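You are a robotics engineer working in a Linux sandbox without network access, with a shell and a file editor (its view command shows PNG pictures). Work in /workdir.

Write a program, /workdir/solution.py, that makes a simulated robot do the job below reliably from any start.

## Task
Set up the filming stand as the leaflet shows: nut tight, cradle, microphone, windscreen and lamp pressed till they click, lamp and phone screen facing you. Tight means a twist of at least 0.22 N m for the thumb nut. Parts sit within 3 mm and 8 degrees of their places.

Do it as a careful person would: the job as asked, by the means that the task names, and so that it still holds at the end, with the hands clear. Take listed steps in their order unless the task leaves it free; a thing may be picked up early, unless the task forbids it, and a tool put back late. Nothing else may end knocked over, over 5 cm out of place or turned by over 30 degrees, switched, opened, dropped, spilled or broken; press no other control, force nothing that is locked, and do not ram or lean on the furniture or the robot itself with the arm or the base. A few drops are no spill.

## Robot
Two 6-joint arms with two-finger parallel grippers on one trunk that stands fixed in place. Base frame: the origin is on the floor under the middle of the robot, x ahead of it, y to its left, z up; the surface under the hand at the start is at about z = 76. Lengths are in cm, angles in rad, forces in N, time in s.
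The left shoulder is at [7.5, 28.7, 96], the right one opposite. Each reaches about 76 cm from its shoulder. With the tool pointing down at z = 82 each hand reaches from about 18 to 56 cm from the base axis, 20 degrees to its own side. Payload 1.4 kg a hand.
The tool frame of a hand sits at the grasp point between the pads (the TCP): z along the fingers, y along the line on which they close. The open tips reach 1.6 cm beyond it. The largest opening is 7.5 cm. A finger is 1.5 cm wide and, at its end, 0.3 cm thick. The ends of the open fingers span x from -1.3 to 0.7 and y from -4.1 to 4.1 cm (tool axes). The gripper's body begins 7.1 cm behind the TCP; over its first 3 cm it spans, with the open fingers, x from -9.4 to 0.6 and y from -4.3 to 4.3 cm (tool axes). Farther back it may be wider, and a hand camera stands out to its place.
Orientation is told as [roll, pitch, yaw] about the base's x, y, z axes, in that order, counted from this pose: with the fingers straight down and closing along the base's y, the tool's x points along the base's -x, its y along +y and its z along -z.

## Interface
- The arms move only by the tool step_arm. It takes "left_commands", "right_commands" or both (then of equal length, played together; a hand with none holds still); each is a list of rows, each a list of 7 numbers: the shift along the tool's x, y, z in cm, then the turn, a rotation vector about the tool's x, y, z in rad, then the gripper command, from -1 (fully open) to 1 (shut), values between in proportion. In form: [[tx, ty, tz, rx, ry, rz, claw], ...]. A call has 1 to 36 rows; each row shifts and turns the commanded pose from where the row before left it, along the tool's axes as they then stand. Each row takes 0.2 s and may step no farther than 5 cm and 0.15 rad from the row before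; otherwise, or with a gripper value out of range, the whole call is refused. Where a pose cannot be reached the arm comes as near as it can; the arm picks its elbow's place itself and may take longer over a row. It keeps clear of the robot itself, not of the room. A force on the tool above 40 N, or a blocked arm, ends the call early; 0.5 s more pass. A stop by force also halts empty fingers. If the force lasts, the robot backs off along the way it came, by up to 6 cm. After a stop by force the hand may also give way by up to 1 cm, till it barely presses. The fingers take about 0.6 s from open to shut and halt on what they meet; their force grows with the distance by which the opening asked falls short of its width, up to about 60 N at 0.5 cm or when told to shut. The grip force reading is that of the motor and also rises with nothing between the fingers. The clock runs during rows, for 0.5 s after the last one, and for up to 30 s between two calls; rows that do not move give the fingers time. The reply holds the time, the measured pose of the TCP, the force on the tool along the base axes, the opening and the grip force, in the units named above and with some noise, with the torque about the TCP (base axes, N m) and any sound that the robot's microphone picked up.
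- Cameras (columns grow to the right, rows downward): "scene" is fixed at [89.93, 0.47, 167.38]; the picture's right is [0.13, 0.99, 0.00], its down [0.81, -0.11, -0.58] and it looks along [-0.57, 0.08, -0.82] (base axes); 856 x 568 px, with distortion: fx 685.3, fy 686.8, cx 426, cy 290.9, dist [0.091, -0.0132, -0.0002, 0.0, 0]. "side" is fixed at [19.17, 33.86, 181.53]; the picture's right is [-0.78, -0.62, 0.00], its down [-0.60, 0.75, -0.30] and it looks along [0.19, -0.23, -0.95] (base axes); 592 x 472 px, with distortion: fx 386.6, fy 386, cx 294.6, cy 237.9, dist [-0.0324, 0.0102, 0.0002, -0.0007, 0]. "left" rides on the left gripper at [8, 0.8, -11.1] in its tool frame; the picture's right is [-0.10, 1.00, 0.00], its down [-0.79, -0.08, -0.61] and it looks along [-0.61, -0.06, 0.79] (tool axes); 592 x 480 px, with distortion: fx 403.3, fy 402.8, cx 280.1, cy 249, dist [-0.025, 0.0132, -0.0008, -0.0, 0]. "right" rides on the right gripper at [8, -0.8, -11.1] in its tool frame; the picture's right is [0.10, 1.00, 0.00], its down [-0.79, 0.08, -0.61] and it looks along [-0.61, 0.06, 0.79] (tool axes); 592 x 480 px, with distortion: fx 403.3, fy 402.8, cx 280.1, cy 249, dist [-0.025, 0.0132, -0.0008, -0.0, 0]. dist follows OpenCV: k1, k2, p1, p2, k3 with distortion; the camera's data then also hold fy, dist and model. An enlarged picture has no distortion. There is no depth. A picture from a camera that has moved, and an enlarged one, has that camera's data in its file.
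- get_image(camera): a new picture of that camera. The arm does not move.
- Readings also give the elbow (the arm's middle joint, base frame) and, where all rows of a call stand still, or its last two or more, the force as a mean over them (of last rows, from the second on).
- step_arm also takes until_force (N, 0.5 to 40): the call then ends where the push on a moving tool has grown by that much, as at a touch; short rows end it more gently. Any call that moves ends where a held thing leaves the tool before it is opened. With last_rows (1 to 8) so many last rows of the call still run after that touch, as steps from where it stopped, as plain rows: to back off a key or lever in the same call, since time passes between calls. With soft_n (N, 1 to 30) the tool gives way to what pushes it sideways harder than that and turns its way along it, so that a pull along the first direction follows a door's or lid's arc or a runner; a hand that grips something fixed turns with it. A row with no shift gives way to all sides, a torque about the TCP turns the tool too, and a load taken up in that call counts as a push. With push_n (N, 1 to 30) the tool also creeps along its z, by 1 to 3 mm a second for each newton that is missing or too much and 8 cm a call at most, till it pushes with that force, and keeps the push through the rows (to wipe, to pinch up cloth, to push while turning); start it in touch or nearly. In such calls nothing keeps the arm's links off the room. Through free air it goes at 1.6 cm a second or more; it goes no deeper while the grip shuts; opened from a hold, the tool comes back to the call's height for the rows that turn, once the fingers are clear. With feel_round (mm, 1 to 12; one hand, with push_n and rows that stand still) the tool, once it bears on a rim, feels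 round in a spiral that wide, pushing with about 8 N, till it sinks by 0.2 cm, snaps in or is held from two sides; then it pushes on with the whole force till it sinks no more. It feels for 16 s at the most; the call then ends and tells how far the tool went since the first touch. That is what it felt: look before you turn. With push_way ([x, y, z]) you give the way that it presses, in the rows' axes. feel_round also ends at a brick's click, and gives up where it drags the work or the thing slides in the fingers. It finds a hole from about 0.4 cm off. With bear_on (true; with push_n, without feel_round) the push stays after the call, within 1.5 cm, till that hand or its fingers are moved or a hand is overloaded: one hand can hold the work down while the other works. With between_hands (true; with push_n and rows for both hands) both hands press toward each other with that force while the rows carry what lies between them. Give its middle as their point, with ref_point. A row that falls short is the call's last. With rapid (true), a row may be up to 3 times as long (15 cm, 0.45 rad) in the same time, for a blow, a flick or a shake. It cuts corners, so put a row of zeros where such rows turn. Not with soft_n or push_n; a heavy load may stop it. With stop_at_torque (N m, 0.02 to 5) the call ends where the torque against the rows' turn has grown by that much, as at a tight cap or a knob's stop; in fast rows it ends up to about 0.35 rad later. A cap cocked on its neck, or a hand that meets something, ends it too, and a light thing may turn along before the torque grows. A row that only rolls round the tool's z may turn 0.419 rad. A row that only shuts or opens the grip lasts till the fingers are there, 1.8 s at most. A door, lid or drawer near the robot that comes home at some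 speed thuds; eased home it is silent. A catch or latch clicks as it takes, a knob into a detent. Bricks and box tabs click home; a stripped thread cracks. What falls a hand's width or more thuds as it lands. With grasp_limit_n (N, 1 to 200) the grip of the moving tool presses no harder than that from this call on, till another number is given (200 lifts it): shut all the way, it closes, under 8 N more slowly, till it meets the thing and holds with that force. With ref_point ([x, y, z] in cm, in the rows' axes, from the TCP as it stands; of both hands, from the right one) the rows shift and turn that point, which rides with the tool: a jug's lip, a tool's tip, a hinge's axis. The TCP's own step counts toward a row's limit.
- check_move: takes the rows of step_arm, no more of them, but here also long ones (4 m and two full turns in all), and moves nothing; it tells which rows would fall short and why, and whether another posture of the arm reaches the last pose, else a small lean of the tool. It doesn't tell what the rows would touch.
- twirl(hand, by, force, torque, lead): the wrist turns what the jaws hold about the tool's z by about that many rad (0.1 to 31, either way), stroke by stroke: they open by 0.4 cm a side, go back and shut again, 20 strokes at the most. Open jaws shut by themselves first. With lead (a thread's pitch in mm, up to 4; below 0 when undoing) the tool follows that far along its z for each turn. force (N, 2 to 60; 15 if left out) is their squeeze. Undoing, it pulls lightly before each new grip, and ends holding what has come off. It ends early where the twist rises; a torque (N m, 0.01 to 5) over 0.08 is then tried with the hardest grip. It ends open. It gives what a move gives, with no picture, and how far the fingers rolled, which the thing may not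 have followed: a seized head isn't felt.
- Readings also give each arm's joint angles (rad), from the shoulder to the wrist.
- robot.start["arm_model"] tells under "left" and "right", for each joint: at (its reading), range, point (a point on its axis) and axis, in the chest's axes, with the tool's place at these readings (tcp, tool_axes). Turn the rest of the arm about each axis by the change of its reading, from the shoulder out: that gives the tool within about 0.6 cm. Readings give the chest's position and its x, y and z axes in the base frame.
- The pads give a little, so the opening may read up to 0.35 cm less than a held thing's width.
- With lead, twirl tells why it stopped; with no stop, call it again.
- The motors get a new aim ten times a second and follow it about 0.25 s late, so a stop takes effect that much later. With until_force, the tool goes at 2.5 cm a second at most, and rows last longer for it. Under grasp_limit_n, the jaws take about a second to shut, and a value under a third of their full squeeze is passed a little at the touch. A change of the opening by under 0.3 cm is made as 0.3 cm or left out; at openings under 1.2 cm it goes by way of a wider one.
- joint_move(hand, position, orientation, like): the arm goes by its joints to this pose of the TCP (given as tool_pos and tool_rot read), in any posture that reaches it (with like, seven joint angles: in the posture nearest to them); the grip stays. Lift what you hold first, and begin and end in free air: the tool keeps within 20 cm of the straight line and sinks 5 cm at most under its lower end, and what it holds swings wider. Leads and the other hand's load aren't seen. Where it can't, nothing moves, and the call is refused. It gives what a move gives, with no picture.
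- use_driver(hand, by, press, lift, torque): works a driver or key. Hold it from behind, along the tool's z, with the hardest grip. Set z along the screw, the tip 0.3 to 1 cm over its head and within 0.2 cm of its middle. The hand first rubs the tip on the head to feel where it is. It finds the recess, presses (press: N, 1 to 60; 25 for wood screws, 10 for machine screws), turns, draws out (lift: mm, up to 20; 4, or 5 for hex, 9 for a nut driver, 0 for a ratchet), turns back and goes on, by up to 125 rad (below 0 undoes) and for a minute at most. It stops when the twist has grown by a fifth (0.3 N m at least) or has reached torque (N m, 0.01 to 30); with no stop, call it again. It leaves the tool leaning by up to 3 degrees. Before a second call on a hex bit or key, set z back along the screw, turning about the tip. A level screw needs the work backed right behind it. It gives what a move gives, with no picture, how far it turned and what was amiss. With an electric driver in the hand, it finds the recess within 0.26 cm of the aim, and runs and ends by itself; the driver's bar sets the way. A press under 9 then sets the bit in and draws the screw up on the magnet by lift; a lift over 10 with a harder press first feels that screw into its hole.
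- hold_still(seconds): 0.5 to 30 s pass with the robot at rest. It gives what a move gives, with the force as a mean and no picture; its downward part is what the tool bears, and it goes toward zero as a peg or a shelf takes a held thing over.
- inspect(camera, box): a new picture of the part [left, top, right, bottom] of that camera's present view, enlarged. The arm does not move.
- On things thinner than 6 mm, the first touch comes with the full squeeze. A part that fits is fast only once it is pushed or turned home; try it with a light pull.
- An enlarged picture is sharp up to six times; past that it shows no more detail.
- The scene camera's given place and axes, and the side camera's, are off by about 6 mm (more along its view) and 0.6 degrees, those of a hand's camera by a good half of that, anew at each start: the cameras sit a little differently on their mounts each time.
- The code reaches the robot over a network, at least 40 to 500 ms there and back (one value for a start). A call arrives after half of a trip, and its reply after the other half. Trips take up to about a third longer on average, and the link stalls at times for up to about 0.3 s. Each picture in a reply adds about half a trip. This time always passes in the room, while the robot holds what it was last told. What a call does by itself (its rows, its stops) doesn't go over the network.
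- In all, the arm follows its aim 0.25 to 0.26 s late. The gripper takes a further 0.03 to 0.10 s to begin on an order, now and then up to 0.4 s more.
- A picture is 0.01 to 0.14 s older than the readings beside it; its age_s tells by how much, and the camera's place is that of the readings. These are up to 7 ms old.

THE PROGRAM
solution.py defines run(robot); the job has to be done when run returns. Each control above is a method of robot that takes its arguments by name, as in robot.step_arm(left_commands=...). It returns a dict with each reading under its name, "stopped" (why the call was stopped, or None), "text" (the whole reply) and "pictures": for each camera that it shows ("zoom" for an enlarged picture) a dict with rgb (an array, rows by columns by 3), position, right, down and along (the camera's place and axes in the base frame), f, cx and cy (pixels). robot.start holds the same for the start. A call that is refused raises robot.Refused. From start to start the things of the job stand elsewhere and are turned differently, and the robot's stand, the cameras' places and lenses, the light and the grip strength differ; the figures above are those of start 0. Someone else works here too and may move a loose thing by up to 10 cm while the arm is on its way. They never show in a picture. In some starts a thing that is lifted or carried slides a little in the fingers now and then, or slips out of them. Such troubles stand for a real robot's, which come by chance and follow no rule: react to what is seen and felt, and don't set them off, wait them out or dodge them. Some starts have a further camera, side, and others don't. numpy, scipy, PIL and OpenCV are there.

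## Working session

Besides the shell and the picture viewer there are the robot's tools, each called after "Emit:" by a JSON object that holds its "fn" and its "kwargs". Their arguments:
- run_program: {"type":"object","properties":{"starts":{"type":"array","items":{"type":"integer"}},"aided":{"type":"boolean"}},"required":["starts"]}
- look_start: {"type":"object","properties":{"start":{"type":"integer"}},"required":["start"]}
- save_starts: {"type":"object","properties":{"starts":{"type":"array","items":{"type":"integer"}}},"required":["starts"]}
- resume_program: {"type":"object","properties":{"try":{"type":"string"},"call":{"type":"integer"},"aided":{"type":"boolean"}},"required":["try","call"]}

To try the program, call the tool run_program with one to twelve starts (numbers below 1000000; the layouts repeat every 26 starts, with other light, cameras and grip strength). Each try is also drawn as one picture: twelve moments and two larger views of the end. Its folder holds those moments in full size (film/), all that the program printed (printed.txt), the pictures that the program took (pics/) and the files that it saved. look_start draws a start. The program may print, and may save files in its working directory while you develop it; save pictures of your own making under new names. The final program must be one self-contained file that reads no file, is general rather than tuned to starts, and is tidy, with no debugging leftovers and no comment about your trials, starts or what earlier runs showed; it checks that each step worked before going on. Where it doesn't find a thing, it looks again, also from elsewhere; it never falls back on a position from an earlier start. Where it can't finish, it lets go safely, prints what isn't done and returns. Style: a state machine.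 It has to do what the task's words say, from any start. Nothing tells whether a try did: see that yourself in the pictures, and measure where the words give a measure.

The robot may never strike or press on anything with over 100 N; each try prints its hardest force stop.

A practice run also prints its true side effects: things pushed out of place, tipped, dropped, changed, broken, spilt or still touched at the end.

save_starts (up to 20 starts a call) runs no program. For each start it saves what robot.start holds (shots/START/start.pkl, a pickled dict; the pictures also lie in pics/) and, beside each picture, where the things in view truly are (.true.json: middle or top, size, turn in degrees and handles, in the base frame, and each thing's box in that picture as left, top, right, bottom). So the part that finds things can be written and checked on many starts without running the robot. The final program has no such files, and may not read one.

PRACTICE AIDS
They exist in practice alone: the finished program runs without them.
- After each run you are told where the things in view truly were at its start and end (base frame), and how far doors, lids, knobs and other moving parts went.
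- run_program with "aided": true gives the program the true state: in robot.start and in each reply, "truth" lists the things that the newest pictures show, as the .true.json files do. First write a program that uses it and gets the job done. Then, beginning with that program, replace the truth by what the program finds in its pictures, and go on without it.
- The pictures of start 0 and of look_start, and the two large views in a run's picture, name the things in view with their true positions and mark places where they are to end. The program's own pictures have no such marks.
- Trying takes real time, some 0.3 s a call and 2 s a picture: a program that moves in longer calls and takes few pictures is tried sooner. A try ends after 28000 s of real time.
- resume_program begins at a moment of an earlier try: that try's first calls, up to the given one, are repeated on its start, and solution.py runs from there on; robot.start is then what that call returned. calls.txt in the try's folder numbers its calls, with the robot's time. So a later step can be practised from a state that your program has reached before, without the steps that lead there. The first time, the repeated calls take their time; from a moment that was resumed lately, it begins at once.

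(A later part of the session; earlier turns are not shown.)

```bash
cd /workdir && cat src/plan.py src/grasp.py src/parts.py
```

```text
# ---------------------------------------------------------------- planning

Hold = namedtuple('Hold', 'arm grasp')
Move = namedtuple('Move', 'hold goal aloft onward')  # who holds the part, where it is to go, and the move after that
PLAY = 1.4  # how much wider than a part the fingers open
MAKESHIFT, NEVER = 5.0, 1000.0  # costs: of grasps that only serve to get a part out of a tight place; of what cannot be done


def backed(T, by):
    return T @ pose(-np.multiply.outer(by, Z))


def raised(T, by):
    return pose(np.multiply.outer(by, Z)) @ T


def clearance(bodies, obstacles, most):
    """The least gap, beyond their margins, between moving bodies and obstacles (each a shape, poses and a margin)."""
    gaps = np.full(len(bodies[0][1]), float(most))
    for other, place, spare in obstacles:
        back = inv(place)
        for shape, poses, margin in bodies:
            gaps = np.minimum(gaps, other.gap(shape, back @ poses, most + margin + spare) - margin - spare)
    return gaps


def tight_cost(gap, least, ample):
    return NEVER if gap < least else 2 * max(1 - gap / ample, 0) ** 2


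def reach_costs(holds, poses, rise):
    """How near its limits the arm comes with each hold (rows) at each pose of the part (columns)."""
    costs = np.zeros((len(holds), len(poses)), np.float32)
    for k, (arm, grasp) in enumerate(holds):
        tool = poses @ grasp.T
        q = arm.joints_for(np.array([tool, backed(tool, grasp.depth), raised(tool, rise)]))
        margin = (arm.chain.margin(q) + [[0], [0.04], [0.02]]).min(0)
        costs[k] = np.where((margin > 0.07 - 0.1 * grasp.slack) & (np.ptp(q, axis=0).max(-1) < 0.9), 0.25 / np.maximum(margin, 0.07), NEVER)
    return costs


def contact_cost(world, hold, thing, T, rise, play=PLAY):
    """How tight it is to hold a part at a pose, to raise it from there, and to come and go with open fingers."""
    (arm, grasp), obstacles = hold, world.obstacles([thing])
    poses = np.concatenate([backed(T @ grasp.T, grasp.depth * np.array([0, 0.5, 1])), raised(T @ grasp.T, rise * np.array([0.5, 1]))])
    palm, *bodies = arm.placed(arm.joints_for(poses), np.minimum(grasp.width + play * np.array([1, 1, 1, 0, 0]), OPEN))
    return (tight_cost(clearance(bodies[:2], obstacles, 0.4).min(), 0.1 - grasp.slack, 0.4)
            + tight_cost(clearance([palm] + bodies[2:], obstacles, 1.2).min(), 0.05 - grasp.slack, 1.2))


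def handover_cost(world, thing, giver, taker, T):
    """How tight it is for one hand to take a part from the other at a pose."""
    gaps = []
    for (arm, grasp), (other, grip) in ((giver, taker), (taker, giver)):
        poses = backed(T @ grasp.T, grasp.depth * np.array([0, 0.5, 1]))
        bodies = arm.placed(arm.joints_for(poses), min(grasp.width + PLAY, OPEN))
        gaps.append(clearance(bodies, other.obstacles(other.joints_for(T @ grip.T), grip.width), 2.0).min())
        if gaps[-1] < 0.3:
            return NEVER
        gaps.append(clearance(bodies + [(thing.shape, np.array([T] * 3), 0.0)], world.obstacles([thing]), 4.0).min() - 2)
        gaps.append(clearance(bodies[3:], [(thing.shape, T, 0.0)], 2.0).min())
    return tight_cost(min(gaps), 0.3, 2.0)


def crowding(holds):
    """For each pair of holds on a part in the air, how much the hands are in each other's way."""
    balls = np.array([[0, 0, 0.8, 1.0], [-1.5, 0, -2.5, 2.4], [-4, 0, -8, 6.0], [8, 0, -12, 2.2], [-4.4, 0, -17, 5]])
    middles = apply(np.array([hold.grasp.T for hold in holds]), balls[:, :3])
    gaps = np.min([length(middles[:, None, a] - middles[None, :, b]) - balls[a, 3] - balls[b, 3]
                   for a, b in itertools.product(range(len(balls)), repeat=2)], 0)
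    sides = np.array([hold.arm.sign for hold in holds])
    return np.where((gaps > 0.8) & (sides[:, None] != sides), 2 + 2 / np.maximum(gaps, 0.8), NEVER)


def usable_grasps(thing, arm):
    """The grasps of a part with which the hand itself keeps off it, each with the way that the fingers go in."""
    usable, part, depths = [], [(thing.shape, np.eye(4), 0.0)], np.arange(2.5, 8.1, 0.5)
    for grasp in GRASPS[thing.name]():
        poses = backed(grasp.T, np.array([0, 2.0]))
        fingers = [(f.shape, poses @ pose(Y * s * (grasp.width / 2 + 0.6)), 0.0) for f, s in zip(arm.fingers, (1, -1))]
        if clearance(fingers + [(arm.hand.shape, poses, 0.5)], part, 0.5).min() > 0.15:
            poses = backed(grasp.T, depths)
            gaps = clearance([(arm.fingers[0].shape, poses @ pose(Y * y), 0.0) for y in (0, -0.3)], part, 1.5)
            usable.append(grasp._replace(depth=depths[np.argmax((gaps > 1.2) | (depths > 7.9))]))
    return usable


def bar_shadow(world):
    """Points of the board that the mounted bar stands over."""
    return apply(world.things['foot'].T @ STEPS[1].seat, world.things['bar'].shape.cloud)[:, :2]


def resting_places(world, thing):
    """Free places on the board at which a part can be set down."""
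    if thing.name not in RESTS:
        return np.zeros((0, 4, 4))
    spots = world.board.T @ pose(np.mgrid[-11:9.1:4, -34:34.1:4, 0:1].reshape(3, -1).T)
    taken = np.vstack([apply(other.T, other.shape.cloud) for other in world.known() if other is not thing])
    free = cKDTree(taken[taken[:, 2] > world.board.position[2] + 0.5, :2]).query(spots[:, :2, 3])[0]
    free = np.minimum(free, cKDTree(bar_shadow(world)).query(spots[:, :2, 3])[0] - 2)
    on_foot = (np.abs(apply(inv(world.things['foot'].T), spots[:, :3, 3])[:, :2]) < [6, 10]).all(1)
    spots = spots[(free > thing.shape.half.max() + 2) & ~on_foot]
    spots = spots[np.argsort(np.abs(spots[:, 1, 3]))[:20]]
    return (spots[:, None] @ headings(thing, RESTS[thing.name])[::2] @ RESTS[thing.name]).reshape(-1, 4, 4)


def meeting_places(thing):
    """Poses in the air before the robot at which a part can change hands."""
    middles = np.random.default_rng(0).uniform([30, -10, 92], [46, 10, 108], (600, 3))
    return pose(middles, Rotation.random(600, random_state=0).as_matrix()) @ pose(-thing.shape.middle)


class Route:
    """The cheapest chain of holds from where a part is to one of its seats.

    Reach is tabled for all holds at once; clearance is costly, so it is added only along the chain that is ahead."""

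    def __init__(self, world, step, grasps, seats, shunned):
        self.world, self.thing, self.seats = world, world.things[step.part], seats
        self.lift, self.rise = step.lift, step.entry + 1.5
        holds = [Hold(arm, grasp) for arm in world.arms.values() for grasp in grasps]
        self.holder = world.holder(self.thing)
        if self.holder:
            held = inv(self.thing.value)
            like = min(grasps, key=lambda g: length(g.T[:3, 3] - held[:3, 3]) + angle_between(g.T, held) / 20)
            holds.append(Hold(self.holder, like._replace(T=held, slack=0.4)))
            first = np.r_[np.full(len(holds) - 1, NEVER), 0]
        else:
            first = reach_costs(holds, self.thing.T[None], self.lift)[:, 0]
        kept = [k for k, hold in enumerate(holds) if first[k] < NEVER or hold.grasp.cost < MAKESHIFT]
        self.holds, self.first = [holds[k] for k in kept], first[kept]
        self.shunned, tried = shunned, [move.hold for move in shunned]
        self.own = np.array([grasp.cost + 1.5 * sum(arm is other and angle_between(grasp.T, like.T) < 20 for other, like in tried)
                             for arm, grasp in self.holds])
        self.last = reach_costs(self.holds, seats, self.rise)
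        for k, (arm, grasp) in enumerate(self.holds):
            self.last[k] += NEVER * (grasp.cost >= MAKESHIFT and step.seat is not None)
            if step.fasten == 'press':
                self.last[k] += 0.1 * length((seats @ grasp.T @ [-4.4, 0, -24, 1] - seats[:, :, 3])[:, :2])
        self.passing, self.checked, self.chosen = None, set(), {}

    def table_passages(self):
        rests, meetings = resting_places(self.world, self.thing), meeting_places(self.thing)
        self.stations, self.crowding = np.concatenate([rests, meetings]), crowding(self.holds)
        self.aloft = np.arange(len(self.stations)) >= len(rests)
        self.through = np.c_[reach_costs(self.holds, rests, self.lift), reach_costs(self.holds, meetings, 0.0)]
        for move in self.shunned:
            self.through += length(self.stations[:, :3, 3] - move.goal[:3, 3]) < 5
        on_board, in_air = ([(part + row).min(1, initial=NEVER) for row in part] for part in np.hsplit(self.through, [len(rests)]))
        self.passing = 4 + np.minimum(on_board, in_air + self.crowding)

    def check(self, table, index, cost):
        """Adds a test's result to a table's entry, once; tells whether it was there already."""
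        if (id(table), index) in self.checked:
            return True
        self.checked.add((id(table), index))
        table[index] += cost()
        return False

    def passage(self, i, j):
        """Chooses where the part passes from one hold to the next; gives what that costs beyond the table's figure."""
        costs = lambda: self.through[i] + self.through[j] + self.aloft * self.crowding[i, j]
        best = NEVER
        for m in np.argsort(costs())[:8]:
            if costs()[m] < best - 0.5:
                extra = handover_cost(self.world, self.thing, self.holds[i], self.holds[j], self.stations[m]) if self.aloft[m] else 0
                for k in () if self.aloft[m] else (i, j):
                    self.check(self.through, (k, m), lambda: contact_cost(self.world, self.holds[k], self.thing, self.stations[m], self.lift))
                if costs()[m] + extra < best:
                    best, self.chosen[i, j] = costs()[m] + extra, m
        return max(4 + best - self.passing[i, j], 0)

    def cheapest(self):
        """The cheapest chain by the tables as they stand, and its cost."""
        value = end = self.own + self.last.min(1)
        choices = []
        for _ in range(0 if self.passing is None else 2):
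            onward = self.own[:, None] + self.passing + value
            choices.insert(0, np.where(end <= onward.min(1), -1, onward.argmin(1)))
            value = np.minimum(end, onward.min(1))
        chain = [int(np.argmin(self.first + value))]
        for choice in choices:
            if choice[chain[-1]] < 0:
                break
            chain.append(int(choice[chain[-1]]))
        return chain, (self.first + value).min()

    def solve(self):
        world, thing, holds = self.world, self.thing, self.holds
        while True:
            chain, cost = self.cheapest()
            a, z, pairs = chain[0], chain[-1], list(zip(chain, chain[1:]))
            seat = int(self.last[z].argmin())
            if self.passing is None and cost > 11:
                self.table_passages()
            elif cost >= NEVER:
                return None
            elif (self.check(self.first, a, lambda: 0 if self.holder else contact_cost(world, holds[a], thing, thing.T, self.lift))
                  and self.check(self.last, (z, seat), lambda: contact_cost(world, holds[z], thing, self.seats[seat], self.rise, 0.8))
                  and all(self.check(self.passing, pair, lambda: self.passage(*pair)) for pair in pairs)):
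                move = Move(holds[z], self.seats[seat], False, None)
                for i, j in pairs[::-1]:
                    move = Move(holds[i], self.stations[self.chosen[i, j]], self.aloft[self.chosen[i, j]], move)
                return move


def widest_stroke(world, nut):
    """The hold and the headings, clockwise, over which a hand can turn the nut the farthest."""
    angles, strokes = np.arange(210, -211, -5), []
    for arm, lean in itertools.product(world.arms.values(), (0, 12, 24, 34, 44, 54)):
        grasp = Grasp(low_pinch([0, 0, 0.4], 0, lean, 0.7), 3.46, 0.0, 5.0)
        tools = pose(nut.position) @ turn(Z, angles) @ grasp.T
        q = arm.joints_for(np.array([tools, raised(tools, -1.0), backed(tools, grasp.depth)]))
        good = (arm.chain.margin(q).min(0) > 0.12) & np.r_[False, np.abs(np.diff(q[0], axis=0)).max(1) < 0.3]
        if good.any():
            good[good] = clearance(arm.placed(q[0, good], grasp.width + PLAY), world.obstacles([nut]), 0.3) > 0.1
        strokes += [(Hold(arm, grasp), angles[a:b]) for a, b in np.flatnonzero(np.diff(np.r_[0, good, 0])).reshape(-1, 2)]
    if not strokes:
        raise Setback('no hand can turn it')
    return max(strokes, key=lambda stroke: len(stroke[1]))


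def lookout(world, arm, points):
    """A pose, well clear of all else, from which a hand sees the most of these points between its open fingers."""
    tips = np.mgrid[22:47:4, 12:49:6, 90:107:4].reshape(3, -1).T * [1, arm.sign, 1]
    way, other = points.mean(0) - tips, world.other(arm)
    poses = tool_pose(tips, np.degrees(np.arctan2(way[:, 1], way[:, 0])), 52 + np.degrees(np.arcsin(unit(way)[:, 2])))
    poses = poses[(arm.chain.margin(arm.joints_for(poses)) > 0.15) & (length(way) > 21)]
    q, eyes = arm.joints_for(poses), (poses @ arm.camera.value)[:, :3, 3]
    obstacles = world.obstacles() + other.obstacles(other.q, other.width)
    hidden = [np.any([shape.hides(apply(inv(T), eye), apply(inv(T), points)) for shape, T, _ in obstacles], 0).mean() for eye in eyes]
    across = length(np.cross(unit(eyes - points.mean(0)), unit(world.lenses['scene'].camera.position - points.mean(0))))
    room = clearance(arm.placed(q, OPEN), obstacles, 7.0)
    return poses[np.argmax((1 - np.array(hidden)) * (1 + across) + room / 4 - arm.sweep(q - arm.q) / 300)]


def free_way(world, arm, goal):
    """Joint angles to pass through on a free way to a goal, with what the hand holds."""
    held = [thing for thing in world.known() if thing.parent is arm.hand]
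    other = world.other(arm)
    obstacles = world.obstacles(held) + other.obstacles(other.q, other.width)

    def gaps(q):
        bodies = arm.placed(q, arm.width)
        load = [(thing.shape, bodies[0][1] @ thing.value, 0.0) for thing in held]
        return np.minimum(clearance(bodies + load, obstacles, 2.3), clearance(load, bodies[3:5], 2.3) if load else 2.3)

    def free(a, b):
        q = np.linspace(a, b, 3 + int(arm.sweep(b - a) / 2.5))
        needed = np.minimum((allowed + 0.15 * arm.sweep(q[:, None] - ends)).min(1), ample)
        return all((gaps(q[k::3]) >= needed[k::3]).all() for k in (1, 0, 2))

    def shortened(path):
        for share, side in ((1, 1), (0.5, 1), (0.5, -1), (0.25, 1), (0.25, -1)):
            for i in range(len(path) - 2, 0, -1):
                via = path[i] + share * (path[i + side] - path[i])
                if free(via, path[i - side]):
                    path[i:i + 1] = [via] * (share < 1)
        return path

    ends = np.array([arm.q, goal])
    allowed, ample = gaps(ends) - 0.25, 2.0
    if free(*ends):
        return [goal]
    rng, trees = np.random.default_rng(0), ([[ends[0]]], [[ends[1]]])
    for k in range(800):
        grown, opposite, ample = trees[k % 2], trees[1 - k % 2], np.clip(2.4 - k / 150, 0.7, 2.0)
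        branch = grown[rng.integers(len(grown))]
        toward = branch[-1] + rng.uniform(0, 0.4) * rng.integers(2) * (opposite[0][0] - branch[-1])
        shift = rng.normal([-4, 0, 6], [6, 6, 5]) * rng.uniform(0.3, 1.3) * [1, 1, rng.random() > 0.25]
        via = arm.joints_for(pose(shift) @ arm.pose_at(toward)) + rng.integers(2) * rng.normal(0, 0.002 * min(k, 150), 6)
        via = np.clip(via, *(arm.chain.limits + [0.12, -0.12]).T)
        if arm.chain.margin(via) < 0.05 or not free(branch[-1], via):
            continue
        grown.append(branch + [via])
        for rest in sorted(opposite, key=lambda b: arm.sweep(b[-1] - via))[:2]:
            if free(via, rest[-1]):
                return shortened((grown[-1] + rest[::-1])[::1 if k % 2 == 0 else -1])[1:]
    raise Setback(f'the {arm.side} arm has no free way')


# ---------------------------------------------------------------- the leaflet's steps, and how each part can be held

Grasp = namedtuple('Grasp', 'T width cost depth slack', defaults=[3.5, 0.0])  # T is the tool's pose in the part's frame
Step = namedtuple('Step', 'part on seat turns entry snug sway squeeze fasten weight lift', defaults=[None, 0.0, 1.2])
LYING = turn(Y, 90)
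RESTS = dict(remote=pose(), nut=pose(), windscreen=pose(),
             cradle=pose([-1.58, 0, 0.795]) @ LYING, microphone=pose([-2.0, 0, 1.03]) @ LYING)
STEPS = [  # seat on the part that bears it; turns that look alike; heights at which it meets and binds; tilt allowed
    Step('remote', 'foot', pose(RING), 1, 0.4, 0.22, 6, squeeze=20),
    Step('bar', 'foot', pose(POST + 6.07 * Z), 1, 5.33, 0.0, 18, squeeze=60, weight=0.9),
    Step('nut', 'foot', pose(POST + 7.05 * Z), 24, 4.35, 1.05, 6, squeeze=20, fasten='tighten'),
    Step('cradle', 'bar', pose([0, -13.47, 1]), 2, 0.85, 0.58, 6, squeeze=45, fasten='press'),
    Step('microphone', 'bar', pose([0, 10.5, 1]), 24, 0.85, 0.5, 6, squeeze=45, fasten='press'),
    Step('windscreen', 'microphone', pose(4.02 * Z), 24, 2.25, 0.9, 7, squeeze=12, fasten='press'),
    Step('phone', 'cradle', pose(0.42 * Z), 1, 2.74, 0.0, 6, squeeze=40, weight=1.5, lift=3.4),
    Step('lamp', 'foot', pose(POST + 9.25 * Z), 1, 2.15, 0.9, 6, squeeze=50, fasten='press', weight=1.5, lift=3.4)]
LEANS = (-30, -15, 0, 12, 24, 34, 44)


def pinch(point, heading, lean, roll=0.0, deep=1.0):
    """The tool's pose with a point between its pads, this deep from their tips."""
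    return tool_pose(point, heading, lean, roll) @ pose([0.1 + 0.3 * max(deep - 0.6, 0), 0, deep - 1.66])


def low_pinch(point, heading, lean, deep=0.6, tilt=0.0, width=0.0):
    """A pinch above a point, with the lower fingertip down at its height; tilt leans the hand toward one finger."""
    T = pose(point) @ turn(Z, heading) @ turn(X, tilt) @ pinch((0, 0, 0), 0, lean, deep=deep)
    tips = np.vstack([(FINGER.reshape(-1, 3) + Y * (width / 2 + 0.6)) * [1, side, 1] for side in (1, -1)])
    rise = point[2] - apply(T, tips)[:, 2].min()
    return pose(-rise * T[:3, 2] / -T[2, 2] if tilt else rise * Z) @ T


def lean_cost(lean):
    return (max(lean - 20, 0) / 35) ** 2 + (min(lean, 0) / 35) ** 2


def remote_grasps():
    for heading, lean, tilt in itertools.product(range(0, 360, 15), LEANS, (0, -10, 10)):
        way, slant = turn(Z, heading)[:2, 1], abs(heading % 180 - 90)
        across = (EGG - [0, 0.45]) @ way
        point, width = [*([0, 0.45] + way * (across.max() + across.min()) / 2), 0.2 if slant or tilt else 0.6], np.ptp(across)
        cost = lean_cost(lean) + 5 * bool(slant or tilt) + 2 * math.sin(math.radians(2 * slant)) + 0.2 * abs(tilt)
        yield Grasp(low_pinch(point, heading, lean, 0.45, tilt, width), width, cost)


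def round_grasps(width, floor):
    for heading, lean in itertools.product(range(0, 360, 15), LEANS):
        yield Grasp(low_pinch([0, 0, floor], heading, lean, 0.7), width, lean_cost(lean))


def bar_grasps():
    for y, heading, lean in itertools.product((-5, -2.5, 0, 2.5), (90, -90), LEANS):
        yield Grasp(pinch([0, y, 0.5], heading, lean), 3.0, lean_cost(lean) + 0.1 * abs(y + 1))
    for y, heading, roll in itertools.product((-9, -6, -3.5, 3.5, 6), (-40, -20, 0, 20, 40), (90, -90)):
        yield Grasp(pinch([0, y, 0.5], heading, 90, roll, 1.2), 1.0, 0.5 + 0.1 * abs(y + 1))


def cradle_grasps():
    lying = inv(RESTS['cradle'])
    for y, heading, lean in itertools.product((-3.7, -3.35, -1.9, 1.9, 3.35, 3.7), (90, -90), LEANS):
        yield Grasp(lying @ low_pinch([0, y, 0.25], heading, lean), 3.16, lean_cost(lean) + 0.03 * y * y + 2 * (abs(y) > 3.5))
    for y, heading, lean, tilt in itertools.product((-2.2, 2.2), (90, -90), (0, 24), (-16, 16)):
        yield Grasp(lying @ low_pinch([0, y, 0.2], heading, lean, tilt=tilt, width=3.5), 3.5, 6.0)
    for y, heading, lean in itertools.product((-2.6, 0, 2.6), (90, -90), range(-90, 91, 15)):
        yield Grasp(pinch([0, y, 1.9], heading, lean), 1.59, 0.4 * abs(y))


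def microphone_grasps():
    lying = inv(RESTS['microphone'])
    for x, heading, lean in itertools.product((-0.6, 0.6, 1.4), (0, 180), (-40, *LEANS)):
        yield Grasp(lying @ low_pinch([x, 0, 0.22], heading, lean, 0.8), 2.06, 0.5 * lean_cost(lean) + 0.3 * abs(x))
    for x, heading, lean, tilt in itertools.product((-0.6, 1.0), (0, 180), (-20, 0, 24), (-18, 18)):
        yield Grasp(lying @ pose(1.03 * Z) @ turn(X, tilt) @ pose(-1.03 * Z) @ low_pinch([x, 0, 0.66], heading, lean, 0.5),
                    2.06, 3.0, slack=0.15)
    for heading, lean in itertools.product((-25, 25, 155, 205), (-20, 0, 24, 40)):
        yield Grasp(lying @ low_pinch([0.3, 0, 0.22], heading, lean, 0.8), 2.9, 6.0)


def phone_grasps():
    points = [(y, z) for y in (-1.6, 1.6) for z in (3.0, 7.3, 10.3)] + [(0, 12.4)]
    for (y, z), heading, lean in itertools.product(points, (90, -90), range(-150, 181, 20)):
        yield Grasp(pinch([0, y, z], heading, lean, deep=1.5), 0.8, 0.1 * math.hypot(y, z - 7.3))
    for z, heading, lean in itertools.product((7.3, 10.0, 12.5), (0, 180), range(-30, 91, 20)):
        yield Grasp(pinch([0, 0, z], heading, lean), 7.2, 2.0 + 0.1 * abs(z - 7.3))


def lamp_grasps():
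    for hour in (0, 1, 2, 3, 4, 5, 7, 8, 9, 10, 11):
        dial, cost = pose(11.35 * Z) @ turn(X, 30 * hour), 1.2 * abs(math.sin(hour * math.pi / 6))
        for heading, lean in itertools.product((90, -90), range(-60, 61, 15)):
            yield Grasp(dial @ pinch([0, 0, 6.8], heading, lean, deep=1.2), 2.02, cost + 0.3)
        for heading, roll in itertools.product((-30, -20, -10, 0, 10, 20, 30), (90, -90)):
            yield Grasp(dial @ pinch([0, 0, 6.75], heading, 90, roll, 0.6) @ pose(0.5 * X), 2.5, cost + 0.5)


GRASPS = dict(remote=remote_grasps, bar=bar_grasps, nut=lambda: round_grasps(3.46, 0.3), cradle=cradle_grasps,
              microphone=microphone_grasps, windscreen=lambda: round_grasps(3.4, 0.6), phone=phone_grasps, lamp=lamp_grasps)


# ---------------------------------------------------------------- the kit (z is up from each part's base)

POST, RING = np.array([2.8, 0, 0]), np.array([-2.8, 0, 1.43])  # on the foot
UPRIGHT = turn(-Y, 90)  # stands a slab on its edge, its face toward -x
EGG = np.array([[1.65 * math.sin(a) * (1 - 0.22 * math.cos(a)), -2.5 * math.cos(a)] for a in np.arange(16) * math.pi / 8])


def wedge(near, far, depth):
    return np.array([[depth, far], [-depth, near], [-depth, -near], [depth, -far]]) / 2


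def board_shape():
    shape = Shape(1.0).loft(box((-17, 17), (-43, 43), (-0.9, 0)), METAL)
    for y in (7, -9):
        shape.loft(prism(rectangle(5.95, 0.95), [(0, 0), (0, 0.93), (0.1, 1.03)]), WOOD, pose([-12, y, 0]), base=METAL)
    for T, outline, hole in ((pose([-4, -22, 0]), rectangle(3.2, 4.4), rectangle(1.13, 1.13)),
                             (pose([-4, 18, 0]), rectangle(3.2, 3.2), circle(0.47))):
        shape.loft(prism(outline, [(0, 0), (0, 1.21)]), WOOD, T, base=METAL).mark(hole, 1.21, DARK, METAL, T)
    shape.loft(prism(rectangle(9.2, 2.8), [(0, 0), (0, 2.2)]), WOOD, pose([7.5, -32, 0]), base=METAL)
    shape.solid(box((-0.5, 0.5), (-0.5, 0.5), (1.18, 3.4)), pose([7, 30, 0]))
    return shape.loft(lathe([(2.17, 0), (2.17, 1.18)]), WOOD, pose([7, 30, 0]), base=METAL)


def foot_shape():
    T = pose(POST)
    shape = Shape().loft(prism(rectangle(12, 19, 1.82), rounded(0, 1.43, 0.16)), DARK)
    shape.loft(lathe([(1.99, 1.43), (1.99, 1.82), (1.29, 2.23)]), DARK, T, base=DARK)
    shape.loft(lathe([(1.29, 2.23), (1.29, 5.97), (1.19, 6.07)]), DARK, T, base=DARK)
    shape.loft(prism(wedge(1.88, 1.15, 1.42), [(0, 6.07), (0, 6.76), (0.1, 7.03)]), METAL, T, base=DARK)
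    shape.loft(lathe([(0.59, 7.03), (0.59, 9.0)]), METAL, T, base=METAL)
    shape.loft(prism(rectangle(0.545, 1.0), [(0, 9.2), (0, 11.25), (0.08, 11.4)]), METAL, T, base=METAL)
    rim = prism(EGG, [(-0.37, 0), (-0.37, 0.4), (-0.05, 0.4), (-0.05, 0), (0.3, 0)])
    for k in range(len(EGG)):
        shape.solid(rim[:4, [k - 1, k]].swapaxes(0, 1), pose(RING))
    return shape.loft(rim, [RED, RED, RED, DARK], pose(RING), solid=False, base=DARK)


def remote_shape():
    return Shape().loft(prism(EGG, [(0, 0), (0, 1.17)]), LIGHT).mark(circle(0.8) + [0, 0.71], 1.24, RED, LIGHT)


def bar_shape():
    outline = np.array([[1.5, -15.9], [1.5, 11.3], [0.8, 11.9], [-0.8, 11.9], [-1.5, 11.3], [-1.5, -15.9]])
    shape = Shape().loft(prism(outline, [(0, 0), (0, 1)]), METAL)
    shape.mark(wedge(2.01, 1.26, 1.48), 1, DARK, METAL).mark(rectangle(1.15, 1.15) + [0, -13.47], 1, DARK, METAL)
    for radius, inside, outside in ((1.06, RED, METAL), (0.55, METAL, RED), (0.435, DARK, METAL)):
        shape.mark(circle(radius) + [0, 10.5], 1.02, inside, outside)
    return shape


def nut_shape():
    return Shape().loft(lathe([(1.61, 0), (1.73, 0.12), (1.73, 1.4), (1.61, 1.52)]), RED).mark(circle(0.62), 1.52, DARK, METAL)


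def cradle_shape():
    shape = Shape().loft(prism(rectangle(1.59, 7.9), [(0, 0), (0, 3.16)]), DARK).mark(rectangle(0.92, 7.28), 3.16, DARK, METAL)
    return shape.loft(prism(rectangle(1.11, 1.11), [(0.07, -0.91), (0, -0.66), (0, 0)]), METAL)


def microphone_shape():
    body = lathe([(0.95, 0), (1.03, 0.08), (1.03, 3.02), (1.03, 3.33), (1.03, 3.94), (0.95, 4.02)])
    shape = Shape().loft(body, [DARK, DARK, RED, DARK, DARK]).loft(lathe([(0.29, -0.9), (0.36, -0.71), (0.36, 0)]), METAL)
    return shape.loft(lathe([(0.8, 4.02), (0.8, 5.78), (0.52, 6.22)]), METAL, base=DARK)


def windscreen_shape(squash=np.zeros(3)):
    """The foam, shrunk along a way by that vector's length."""
    rings = lathe([(1.5, 0), (1.7, 0.3), (1.7, 2.19), (1.55, 3.1), (1.09, 3.77), (0.05, 4.0)])
    return Shape().loft(rings - ((rings - 2 * Z) @ unit(squash))[..., None] * squash, RED)


def phone_shape():
    return Shape().loft(prism(rectangle(14.52, 7.0), [(-0.06, -0.26), (0, 0.38), (0.1, 0.38)]), [RED, DARK], pose(7.35 * Z) @ UPRIGHT)


def lamp_shape():
    T = pose(11.35 * Z) @ UPRIGHT
    outer = [(7.72, -0.96), (7.92, -0.88), (8.0, -0.68), (8.0, 0.39), (8.0, 0.65), (7.88, 0.94), (7.59, 1.06)]
    rings = lathe([(5.89, -0.96), *outer, *[(13.61 - r, z) for r, z in outer[::-1]]], 64)
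    shape = Shape(0.8).loft(rings, [DARK] * 4 + [LIGHT] * 7 + [DARK] * 3, T, solid=False, creases=False)
    for k in range(0, 64, 4):
        shape.solid(rings[[1, 3, 5, 7, 8, 10, 12, 14]][:, [k, (k + 4) % 64]].swapaxes(0, 1), T)
    return shape.loft(lathe([(1.18, 0), (1.18, 3.2)]), DARK)
```

```bash
cd /workdir && cat src/arm.py src/hand.py dev.py exp.py
```

```text
# ---------------------------------------------------------------- moving the arms

class Setback(Exception):
    """A step went wrong in a way that another try may mend."""


class Arm:
    """One arm. Its joints are springs with friction, so each aim is led by the lag that its joint will show."""
    STIFFNESS = np.array([8000, 8000, 8000, 1000, 1000, 1000])  # N cm / rad

    def __init__(self, robot, belief, side):
        start = robot.start
        self.robot, self.belief, self.side, self.sign = robot, belief, side, 1 if side == 'left' else -1
        self.chain = Chain(start['arm_model'][side], np.array(start['chest position']))
        self.aim = self.read_pose(start)
        mount = inv(self.aim) @ camera_pose(start['pictures'][side])
        self.base = Frame(belief, 'base').loosen(0.1, 0.05, pose(self.chain.points[0]))
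        self.flange = Flange(belief, self.base, self.chain, [0.7, 0.7, 0.7, 1.8, 1.8, 2.5])
        self.hand = Frame(belief, 'palm', self.flange, shape=palm_shape(mount), blur=0.3)
        self.camera = Frame(belief, side, self.hand, mount).loosen(0.25, 0.2)
        self.fingers = [Frame(belief, 'finger', self.hand, shape=finger_shape(s), blur=0.03) for s in (1, -1)]
        self.links = [Frame(belief, 'link', self.base, shape=shape, blur=0.5) for shape in link_shapes(self.chain)]
        self.bodies = [self.hand, *self.fingers, *self.links]
        self.lens = Lens(start['pictures'][side], self.camera)
        self.lag = np.radians([[0, 0.28], [0.12, 0.58], [-0.35, 0.55], [0.15, 0.45], [0.05, 0.33], [0, 0.38]])  # sag, friction
        self.lag_doubt = np.tile(np.diag(np.radians([0.3, 0.15]) ** 2), (6, 1, 1))
        self.claw, self.load, self.clicked = -1.0, np.zeros(6), False
        self.weight, self.centre = 0.0, np.zeros(3)  # of what the hand bears
        self.read(start)

    @property
    def q(self):
        return self.flange.reading

    def read_pose(self, reply):
        return pose(reply[self.side + '_tool_pos'], Rotation.from_euler('xyz', reply[self.side + '_tool_rot']).as_matrix() @ TOOL_DOWN)

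    def read(self, reply):
        """Takes in a reply's readings; the farther the arm went, the less its last sighting counts."""
        q = self.chain.inverse(self.read_pose(reply))
        moved = length(q - self.q)
        self.flange.reading, self.width = q, reply[self.side + '_grip_width']
        self.force, self.torque = np.array(reply[self.side + '_wrist_force']), np.array(reply[self.side + '_ft_torque'])
        keep = math.exp(-moved / 0.6 - 0.03 * (moved > 0.001))
        self.hand.value = between(np.eye(4), self.hand.value, keep)
        self.hand.fade(keep)
        self.hand.loosen(0.1 * math.sqrt(1 - keep ** 2), 0.3 * math.sqrt(1 - keep ** 2))
        self.lag_doubt += np.diag([0.004, 0.001]) ** 2 * moved + np.diag([0.0003, 0.0001]) ** 2
        for finger, s in zip(self.fingers, (1, -1)):
            finger.value = pose(Y * s * self.width / 2)
        for link, T in zip(self.links, self.chain.links(q + self.flange.value)[1:]):
            link.value = T
        self.belief.refresh()

    def joints_for(self, T):
        """The readings at which the hand truly has this pose."""
        return self.chain.inverse(inv(self.base.T) @ T @ inv(self.hand.value)) - self.flange.value

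    def pose_at(self, q):
        return self.base.T @ self.chain.forward(q + self.flange.value) @ self.hand.value

    def placed(self, q, width):
        """Palm, fingers and links for a stack of readings: each a shape, its poses and the margin that it needs."""
        hand, links = self.pose_at(q), self.base.T @ self.chain.links(q + self.flange.value)
        fingers = [(f.shape, hand @ pose(np.multiply.outer(s * width / 2, Y)), 0.0) for f, s in zip(self.fingers, (1, -1))]
        return [(self.hand.shape, hand, 0.5), *fingers, *[(link.shape, links[:, k + 1], 0.8) for k, link in enumerate(self.links)]]

    def obstacles(self, q, width):
        return [(shape, poses[0], margin + 0.5) for shape, poses, margin in self.placed(q[None], width)]

    @staticmethod
    def sweep(change):
        """About how far the hand's parts move for a change of the joints."""
        return length(change * [50, 50, 45, 25, 22, 13])

    def send(self, aims, **options):
        """Plays these commanded poses."""
        for first in range(0, len(aims), 36):
            chunk = aims[first:first + 36]
            steps = inv(np.array([self.aim, *chunk[:-1]])) @ chunk
            rows = np.c_[steps[:, :3, 3], rotvec(steps[:, :3, :3]), np.full(len(steps), self.claw)]
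            reply = self.robot.step_arm(**{self.side + '_commands': rows.tolist()}, **options)
            self.read(reply)
            self.aim = chunk[-1]
            for sound in re.findall('snap|click|pop', str(reply.get('heard'))):
                self.clicked = sound != 'pop'
            if reply['stopped'] or 'out of reach' in reply['text']:
                self.anchor(reply)
                raise Setback(reply['stopped'] or f'the {self.side} hand fell short')

    def anchor(self, reply):
        """After a call that was cut short, makes the place where the arm stands its commanded pose."""
        self.aim, self.load = self.read_pose(reply), np.zeros(6)
        with contextlib.suppress(self.robot.Refused):
            self.read(self.robot.joint_move(hand=self.side, position=reply[self.side + '_tool_pos'],
                                            orientation=reply[self.side + '_tool_rot'], like=reply[self.side + '_joint angles']))

    def droop(self, q):
        """How far the joints give for each newton that the hand bears."""
        wrench = np.concatenate(np.broadcast_arrays(Z, np.cross(apply(self.chain.forward(q), self.centre), Z)), -1)
        return (wrench[..., None, :] @ self.chain.twists(q))[..., 0, :] / self.STIFFNESS

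    def take_weight(self, weight, centre):
        """Winds the joints up for a weight at a point, or unwinds them, so that the hand stays where it is."""
        change, self.centre = weight - self.weight, apply(inv(self.hand.T), centre)
        given = change * self.droop(self.q)
        if abs(change) > 0.6:
            self.follow([self.q] * 3, np.outer([1 / 3, 2 / 3, 1], given))
            self.load = np.zeros(6)
        self.weight = weight
        self.belief.covariance[self.flange.slot, self.flange.slot] += np.diag(0.3 * given) ** 2
        self.lag_doubt[:, 0, 0] += (0.2 * given) ** 2

    def follow(self, path, load=None):
        """Follows a path of readings; load is how far the joints are to be wound up against a contact."""
        (sag, friction), droops = self.lag.T, self.weight * self.droop(np.array([self.q, *path]))
        before, anchor, last = self.q, self.q, self.chain.inverse(self.aim)
        lead, commands = np.clip(last - self.q - sag - droops[0] - self.load, -friction - 0.004, friction + 0.004), []
        for target, droop, wound in zip(path, droops[1:], np.broadcast_to(0 if load is None else load, np.shape(path))):
            way = np.sign(target - anchor) * (np.abs(target - anchor) > 0.0006)
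            least = np.where(np.abs(target - before) < 0.006, np.maximum(friction, way * lead), friction)
            lead, anchor = np.where(way, way * least, lead), np.where(way, target, anchor)
            command = target + sag + droop + lead + wound
            command = np.clip(command, self.chain.limits[:, 0] + 0.01, self.chain.limits[:, 1] - 0.01)
            A, B = self.chain.forward(np.array([last, command]))
            pieces = 1 + int(max(length(A[:3, 3] - B[:3, 3]) / 4.5, angle_between(A, B) / 7.8))
            commands.extend(np.linspace(last, command, pieces + 1)[1:])
            last = command
        asked, self.load = np.sign(lead) * (anchor - before) * (not self.load.any()), wound
        self.send(self.chain.forward(np.array(commands + [last])))
        if load is None:
            for j in np.flatnonzero(np.maximum(asked, np.sign(lead) * (self.q - before)) > 0.008):
                row = np.array([1, np.sign(lead[j])])
                gain = self.lag_doubt[j] @ row / (row @ self.lag_doubt[j] @ row + 0.002 ** 2)
                self.lag[j] += gain * np.clip(last[j] - self.q[j] - droop[j] - row @ self.lag[j], -0.02, 0.02)
                self.lag_doubt[j] -= np.outer(gain, row @ self.lag_doubt[j])
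            self.lag[:, 1] = np.clip(self.lag[:, 1], 0.002, 0.025)

    def travel(self, vias):
        """Goes through these joint angles, easing in and out at each."""
        path = [self.q]
        for via in vias:
            rows = 3 + int(max(self.sweep(via - path[-1]) / 3.2, np.abs(via - path[-1]).max() / 0.085))
            path.extend(path[-1] + np.outer(1 - np.cos(np.linspace(0, math.pi, rows + 1)[1:]), via - path[-1]) / 2)
        self.follow(np.array(path[1:]))

    def winding(self, force, point, torque=(0, 0, 0)):
        """How far the joints have to be wound up to put this force on a point, and this torque (N cm)."""
        return self.flange.twists().T @ np.r_[force, np.cross(point, force) + torque] / self.STIFFNESS

    def line(self, T, pace=1.0):
        """The readings on a straight way of the hand, with at most this many cm to a row."""
        rows = 1 + int(max(length(T[:3, 3] - self.hand.position), angle_between(T, self.hand.T) / 4) / pace)
        return self.joints_for(between(self.hand.T, T, np.arange(1, rows + 1) / rows))

    def settle(self, T, point=None, within=(0.08, 0.08, 0.2), degrees=1.2, tries=4):
        """Nudges the hand to a pose, till a point that rides with it (by default the TCP) is this near its place.

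        A joint never stops just where it should, so each nudge uses only those joints that are worth that scatter."""
        local = np.zeros(3) if point is None else apply(inv(self.hand.T), point)
        scale = 1 / np.r_[np.broadcast_to(within, 3), np.radians([degrees] * 3)]
        for left in range(tries, -1, -1):
            here = apply(self.hand.T, local)
            error = scale * np.r_[apply(T, local) - here, rotvec(T[:3, :3] @ self.hand.T[:3, :3].T)]
            if length(error) < 1 or not left:
                return length(error) < 1
            if length(error / scale * [1, 1, 1, 10, 10, 10]) > 0.6:
                self.follow(self.line(T, 0.7))
                continue
            effects = scale[:, None] * (adjoint(pose(-here)) @ self.flange.twists())
            choices = []
            for joints in itertools.product((0, 1), repeat=6):
                A = effects * joints
                step = np.linalg.solve(A.T @ A + 2000 * np.eye(6), A.T @ error)
                choices.append((length(error - A @ step) ** 2 + 2000 * step @ step + (A * A).sum() * 0.002 ** 2, step))
            self.follow([self.q + min(choices[1:], key=lambda choice: choice[0])[1]])

    def grip(self, width, force=None):
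        self.claw = float(np.clip(1 - 2 * width / OPEN, -1, 1))
        self.send(np.array([self.aim] * (3 if force else 2)), **({'grasp_limit_n': force} if force else {}))


# ---------------------------------------------------------------- the robot's own shapes

FINGER = np.array([  # sections from root to tip: pad and back on the camera's side, then back and pad on the far side
    [(0.70, 0.23, -5.20), (0.52, 2.62, -5.56), (-6.73, 1.20, -5.09), (-6.73, 0.34, -5.09)],
    [(0.70, 0.05, -1.50), (0.51, 0.76, -1.07), (-3.30, 0.50, -1.32), (-3.30, 0.10, -1.32)],
    [(0.59, 0.00, 0.35), (0.48, 0.51, 0.42), (-1.87, 0.30, 0.25), (-1.87, 0.01, 0.25)],
    [(0.43, 0.00, 1.66), (0.50, 0.27, 1.69), (-0.61, 0.20, 1.66), (-0.61, 0.01, 1.66)]])
FINGER_ROOT = np.array([[(0.8, 0.3, -7.0), (0.8, 3.0, -7.0), (-9.4, 2.4, -7.0), (-9.4, 0.3, -7.0)],
                        [(0.8, 0.3, -5.7), (0.8, 3.0, -5.7), (-9.4, 2.4, -5.7), (-9.4, 0.3, -5.7)], FINGER[0]])
OPEN = 7.5


def finger_shape(side):
    rings, root = (r[:, ::side] * [1, side, 1] for r in (FINGER, FINGER_ROOT))
    shape = Shape(0.45).loft(rings, METAL, solid=False, creases=False)
    for k in range(len(rings) - 1):
        shape.solid(rings[k:k + 2])
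    shape.grain = 1.0
    return shape.solid(root)


def palm_shape(camera):
    """Rail, motor and camera, in the tool's frame."""
    shape = Shape(1.0).solid(box((-9.2, 0.6), (-4.3, 4.3), (-9.0, -7.1))).solid(box((-10.0, -7.0), (-1.8, 1.8), (-12.0, -8.8)))
    shape.solid(rod((-4.4, 0, -8.8), (-4.4, 0, -21.0), 3.2))
    shape.solid(box((-1.1, 1.1), (-1.1, 1.1), (-2.3, -0.1)), camera)
    return shape.solid(rod((-2, 0, -11.8), apply(camera, -1.8 * Z), 0.6))


def trunk_shape():
    """The plate that bears the arms, and the mast on it."""
    return Shape(2.5).solid(box((-6, 17), (-42, 42), (78, 86))).solid(rod((0, 0, 86), (0, 0, 130), 4.5))


def link_shapes(chain):
    """Upper arm, forearm and wrist housing, where they lie in the arm model's posture."""
    _, shoulder, elbow, pitch = chain.points[:4]
    across, outward = chain.axes[1], unit(chain.points[4] - chain.wrist)
    fore = unit(pitch - elbow)
    upper = Shape(2.5).solid(rod(shoulder, elbow, 4.2))
    forearm = Shape(2.0).solid(rod(elbow + 5 * np.cross(fore, across), pitch, 3.8)).solid(rod(elbow - 4 * across, elbow + 4 * across, 5.5))
    housing = Shape(1.2).solid(rod(pitch - 3.8 * across, pitch + 3.8 * across, 3.5))
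    housing.solid(rod(chain.wrist + 3.3 * outward, chain.wrist + 9.5 * outward, 3.3))
    return upper, forearm, housing.solid(rod(pitch, chain.wrist + 5.5 * outward, 3.2))


# ================================================================ development only
import os, pickle, time, traceback, sys, glob
np.set_printoptions(precision=2, suppress=True, linewidth=200)
import ctypes, resource
cv2.setNumThreads(1)
    for _n in ('openblas_set_num_threads', 'openblas_set_num_threads64_', 'scipy_openblas_set_num_threads', 'scipy_openblas_set_num_threads64_'):
        try: getattr(ctypes.CDLL(_l), _n)(1)
        except AttributeError: pass
CFG = dict(stop_at=None, resume=None, state=None, overlays=True)
_t0 = time.time(); _log = None
def out(*a):
    global _log
    if _log is None: _log = open('log.txt', 'w')
    print(*a, file=_log, flush=True)
class Spy:
    def __init__(s, robot): s.r = robot; s.start = robot.start; s.Refused = robot.Refused; s.n = 0; s.last = robot.start; s.hist = []
    def __getattr__(s, k):
        f = getattr(s.r, k)
        def call(**kw):
            r = f(**kw); s.n += 1
            if 'clock' in r: s.last = r
            if k in ('inspect', 'get_image'):
                p = dict(next(iter(r['pictures'].values()))); p['rgb'] = cv2.imencode('.png', p['rgb'])[1]; os.makedirs('raw', exist_ok=True); pickle.dump(p, open(f'raw/{s.n}.pkl', 'wb'))
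            for l in r['text'].split('\n') if k not in ('inspect', 'get_image') else ():
                if l.strip() and l.split(':')[0] not in s.start and 'joints allow' not in l and 'mean force' not in l and 'stops so far' not in l or l.startswith('stopped'): out('   >>', s.n, l[:400])
            return r
        return call
def overlay(view, bodies, others, flip):
    im = (255 * (np.clip(view.rgb, 0, 255) / 255) ** 0.7).astype(np.uint8)[:, :, ::-1].copy()
    for b in bodies:
        o = Outline(view, b, others, 5.0)
        if len(o) < 2: continue
        o.place().candidates(4); g, t = o.misfit(1.8)
        for p, tt in zip(o.uv, t):
            u, v = np.round(p).astype(int); im[v:v + 2, u:u + 2] = (0, 255, 0) if tt > .35 else (255, 0, 255)
    return cv2.rotate(im, cv2.ROTATE_180) if flip else im
def rel(A, B):
    E = inv(A) @ B; return f"{(E[:3,3]*10).round(1)}mm {np.degrees(rotvec(E[:3,:3])).round(1)}"
def hl(T):
    z = T[:3, 2]; return f"{T[:3,3].round(1)} h{np.degrees(np.arctan2(z[1],z[0])):.0f} l{np.degrees(np.arccos(np.clip(-z[2],-1,1))):.0f}"
def snapshot(job):
    W = job.world; F = W.belief.frames
    return dict(values=W.belief.values(), parents=[F.index(f.parent) if f.parent else None for f in F], cov=W.belief.covariance,
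                missing=[t.name for t in W.missing], votes={t.name: v for t, v in W.votes.items()}, todo=[s.part + '_' * (s.on == 'board') for s in job.todo], shaded=[s.part for s in job.shaded], fastened=[t.name for t in job.fastened],
                arms={h: {k: v for k, v in vars(a).items() if isinstance(v, (np.ndarray, float, int))} | dict(q=a.q) for h, a in W.arms.items()},
                extra={k: v for k, v in vars(job).items() if isinstance(v, (np.ndarray, float, int, bool, str))})
def restore(job, S):
    W = job.world; F = W.belief.frames
    for f, p in zip(F, S['parents']): f.parent = None if p is None else F[p]
    for h, a in W.arms.items():
        d = dict(S['arms'][h]); a.flange.reading = d.pop('q'); vars(a).update(d)
    W.belief.set(S['values']); W.belief.covariance = S['cov']; W.missing = {W.things[n] for n in S['missing']}
    W.votes.update({W.things[n]: v for n, v in S.get('votes', {}).items()})
    job.fastened = {W.things[n] for n in S.get('fastened', [])}
    by = {s.part: s for s in STEPS} | {s.part + '_': aside(s) for s in STEPS}; job.shaded = [by[n] for n in S.get('shaded', [])]; job.todo = [by[n] for n in S['todo']]; vars(job).update(S['extra'])
def patch(cls, name, after):
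    f = getattr(cls, name)
    def g(self, *a, **k):
        r = f(self, *a, **k); after(self, r, *a, **k); return r
    setattr(cls, name, g)
def _learn(W, q, view, bodies, *a, **k):
    view.q = q
def _measure(W, q, thing, views, *a, **k):
    n = W.robot.n; J = W.job
    s = f"  {n} see {thing.name} {q[0]:.2f}{' TURNED' if q[1] else ''}{' v%.0f' % W.votes[thing] if thing.name in TWINS else ''} [" + ' '.join(f"{v.camera.name}:{getattr(v,'q',0):.2f}" for v in views) + ']'
    h = W.holder(thing)
    if h: s += f" inhand {rel(J.last_held,thing.value) if getattr(J,'last_held',None) is not None else ''}"; J.last_held = thing.value
    else: J.last_held = None
    if J.todo and thing is J.thing:
        base = J.bearer(J.step); S = J.seats(J.step); S = S[np.argmin(angle_between(S, thing.T))]
        if J.step.seat is not None and length(thing.position - S[:3, 3]) < 9 and (h or thing.parent is not W.board):
            s += f" toseat {rel(S,thing.T)} sd {(W.belief.spread(thing,base,thing.position)*10).round(2)}"
        elif not h and J.move: s += f" togrip {rel(thing.T@J.move.hold.grasp.T,J.move.hold.arm.hand.T)}"
    out(s)
    if CFG['overlays']: dump(W, views, n)
def dump(W, views, n):
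    os.makedirs('ov', exist_ok=True)
    for v in views:
        fingers = W.arms[v.camera.name].fingers if v.camera.name in HANDS else []
        cv2.imwrite(f'ov/{n:04d}_{v.camera.name}.jpg', overlay(v, W.known() + fingers, W.solids(), v.camera.name in HANDS), [1, 88])
def _settle(arm, ok, T, point=None, **k):
    local = np.zeros(3) if point is None else apply(inv(arm._from), point)
    out(f"  {arm.robot.n} settle {bool(ok)} in {arm.robot.n-arm._n0} err {((apply(arm.hand.T,local)-apply(T,local))*10).round(1)} {angle_between(T,arm.hand.T):.1f}deg margin {arm.chain.margin(arm.q):.2f}")
_s = Arm.settle
def _settle0(arm, *a, **k):
    arm._n0, arm._from = arm.robot.n, arm.hand.T; return _s(arm, *a, **k)
Arm.settle = _settle0
patch(World, 'learn', _learn); patch(World, 'measure', _measure); patch(Arm, 'settle', _settle)
patch(Arm, 'grip', lambda a, r, w, f=None: out(f"  {a.robot.n} grip {a.side} {w:.1f} {f} -> {a.width} {a.robot.last[a.side+'_grasp_force']}") if f else None)
def _look(W, views, *a, **k): W.looked = getattr(W, 'looked', [])[-5:] + [(W.robot.n, views)] if W.missing else []
patch(World, 'look', _look)
def _closer(W, r, thing, results): out(f"  closer {thing.name} {[(round(float(s), 2), apply(T, thing.shape.middle).round().tolist()) for s, T in results[:4]]} -> {r[0]:.2f}")
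patch(World, 'look_closer', _closer)
def _found(W, found, things, *a):
    out('  find', *[f"{t.name[:3]} {r[0][0]:.2f} {apply(r[0][1], t.shape.middle).round(1)} up{r[0][1][2,:3].round(1)}" for t, r in found.items()])
    for n, views in W.looked: dump(W, views, n)
    W.looked = []
patch(World, 'find', _found)
def _route(R, m):
    s, T = '  route', R.thing.T
    while m:
        s += f" {m.hold.arm.side[0].upper()}{m.hold.grasp.width:.1f}{m.hold.grasp.T[:3,3].round(1)} {hl(T@m.hold.grasp.T)} > {hl(m.goal@m.hold.grasp.T)}{' ^' if m.aloft else ' _' if m.onward else ''}"; T = m.goal; m = m.onward
    out(s, f'cost {R.cheapest()[1]:.1f}')
patch(Route, 'solve', _route)
_sight = Job.sight
def _sight0(job, arm, *a, **k):
    os.makedirs('sights', exist_ok=True); n = job.world.robot.n; S = snapshot(job); r = _sight(job, arm, *a, **k)
    pickle.dump((S, n, arm.side, a, k), open(f'sights/{job.world.robot.n}.pkl', 'wb')); return r
Job.sight = _sight0
def _follow(arm, r, path, load=None):
    J = arm.robot.job
    held = [t for t in J.world.things.values() if t.parent is arm.hand]
    if held: arm_c, arm.centre = arm.centre, apply(held[0].value, held[0].shape.middle)
    with open('lags.pkl', 'ab') as f: pickle.dump(dict(n=arm.robot.n, side=arm.side, held=held[0].name if held else None, loaded=load is not None, before=arm._before, q=arm.q, target=np.array(path)[-3:], cmd=arm.chain.inverse(arm.aim), droop=arm.droop(arm.q), lag=arm.lag.copy(), F=arm.force, M=arm.torque), f)
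    if held: arm.centre = arm_c
    if load is not None and J.todo:
        out(f"    {arm.robot.n} push rows {len(path)} F {arm.force} M {arm.torque} w {arm.width} off {(J.offset()*10).round(1)}")
_f = Arm.follow
def _follow0(arm, *a, **k):
    arm._before = arm.q; return _f(arm, *a, **k)
Arm.follow = _follow0
patch(Arm, 'follow', _follow)
class Halt(BaseException): pass
def traced(name):
    f = getattr(Job, name)
    def g(job):
        spy = job.world.robot; part = job.todo[0].part if job.todo else '-'
        out(f"== {spy.n} {part} {name} clock {spy.last['clock']:.0f} real {time.time()-_t0:.0f} cpu {time.process_time():.0f} mem {resource.getrusage(0).ru_maxrss//1024}")
        os.makedirs('ck', exist_ok=True); pickle.dump(snapshot(job), open(f'ck/{spy.n}.pkl', 'wb'))
        if CFG['stop_at'] == (part, name): raise Halt
        try: return f(job)
        except Setback as e: out('  !! SETBACK', e); raise
    setattr(Job, name, g)
def run(robot):
    for name in 'survey plan search pick set_down hand_over seat press tighten release check recover finish give_up clear_way mend'.split():
        if hasattr(Job, name): traced(name)
    spy = Spy(robot)
    try:
        if CFG['resume']:
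            folder, n = CFG['resume']; spy.start = pickle.load(open(f'{folder}/start.pkl', 'rb')); spy.n = n
        pickle.dump(spy.start, open('start.pkl', 'wb'))
        job = Job(spy); job.world.job = spy.job = job
        if CFG['resume']:
            restore(job, pickle.load(open(f'{folder}/ck/{n}.pkl', 'rb')))
            if 'clock' not in spy.last: spy.last = dict(clock=0)
            if CFG['state'] not in (None, 'plan') and CFG.get('replan', True): job.plan()
        if 'experiment' in globals(): experiment(job, spy)
        else: job.run(getattr(job, CFG['state'] or ('plan' if CFG['resume'] else 'survey')))
    except Halt: out('halted')
    except Exception: out(traceback.format_exc())
    out(f"== {spy.n} end clock {spy.last['clock']:.0f} real {time.time()-_t0:.0f} cpu {time.process_time():.0f} mem {resource.getrusage(0).ru_maxrss//1024}")
def experiment(job, spy):
    job.survey()
    job.todo = [STEPS[7]]
    job.check = lambda: None
    job.run(job.plan)
    W = job.world; arm = W.arms['right']; job.park(W.arms['left'])
    spot = W.board.position + [-3, -14, 0]
    arm.grip(0); job.go(arm, tool_pose(spot + [0, 0, 5], 0, 30))
    try:
        arm.follow(arm.line(tool_pose(spot + [0, 0, 2.2], 0, 30)))
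        q = arm.chain.inverse(arm.aim); w = arm.winding(-Z, spot)
        arm.send(arm.chain.forward(q + np.outer(np.arange(1, 30), w)), until_force=15)
    except Setback as e:
        out('stop', e, hl(arm.aim), hl(arm.chain.forward(arm.q)), spy.last['text'][:300])
    job.back_off(arm, 3); job.park(arm)
```

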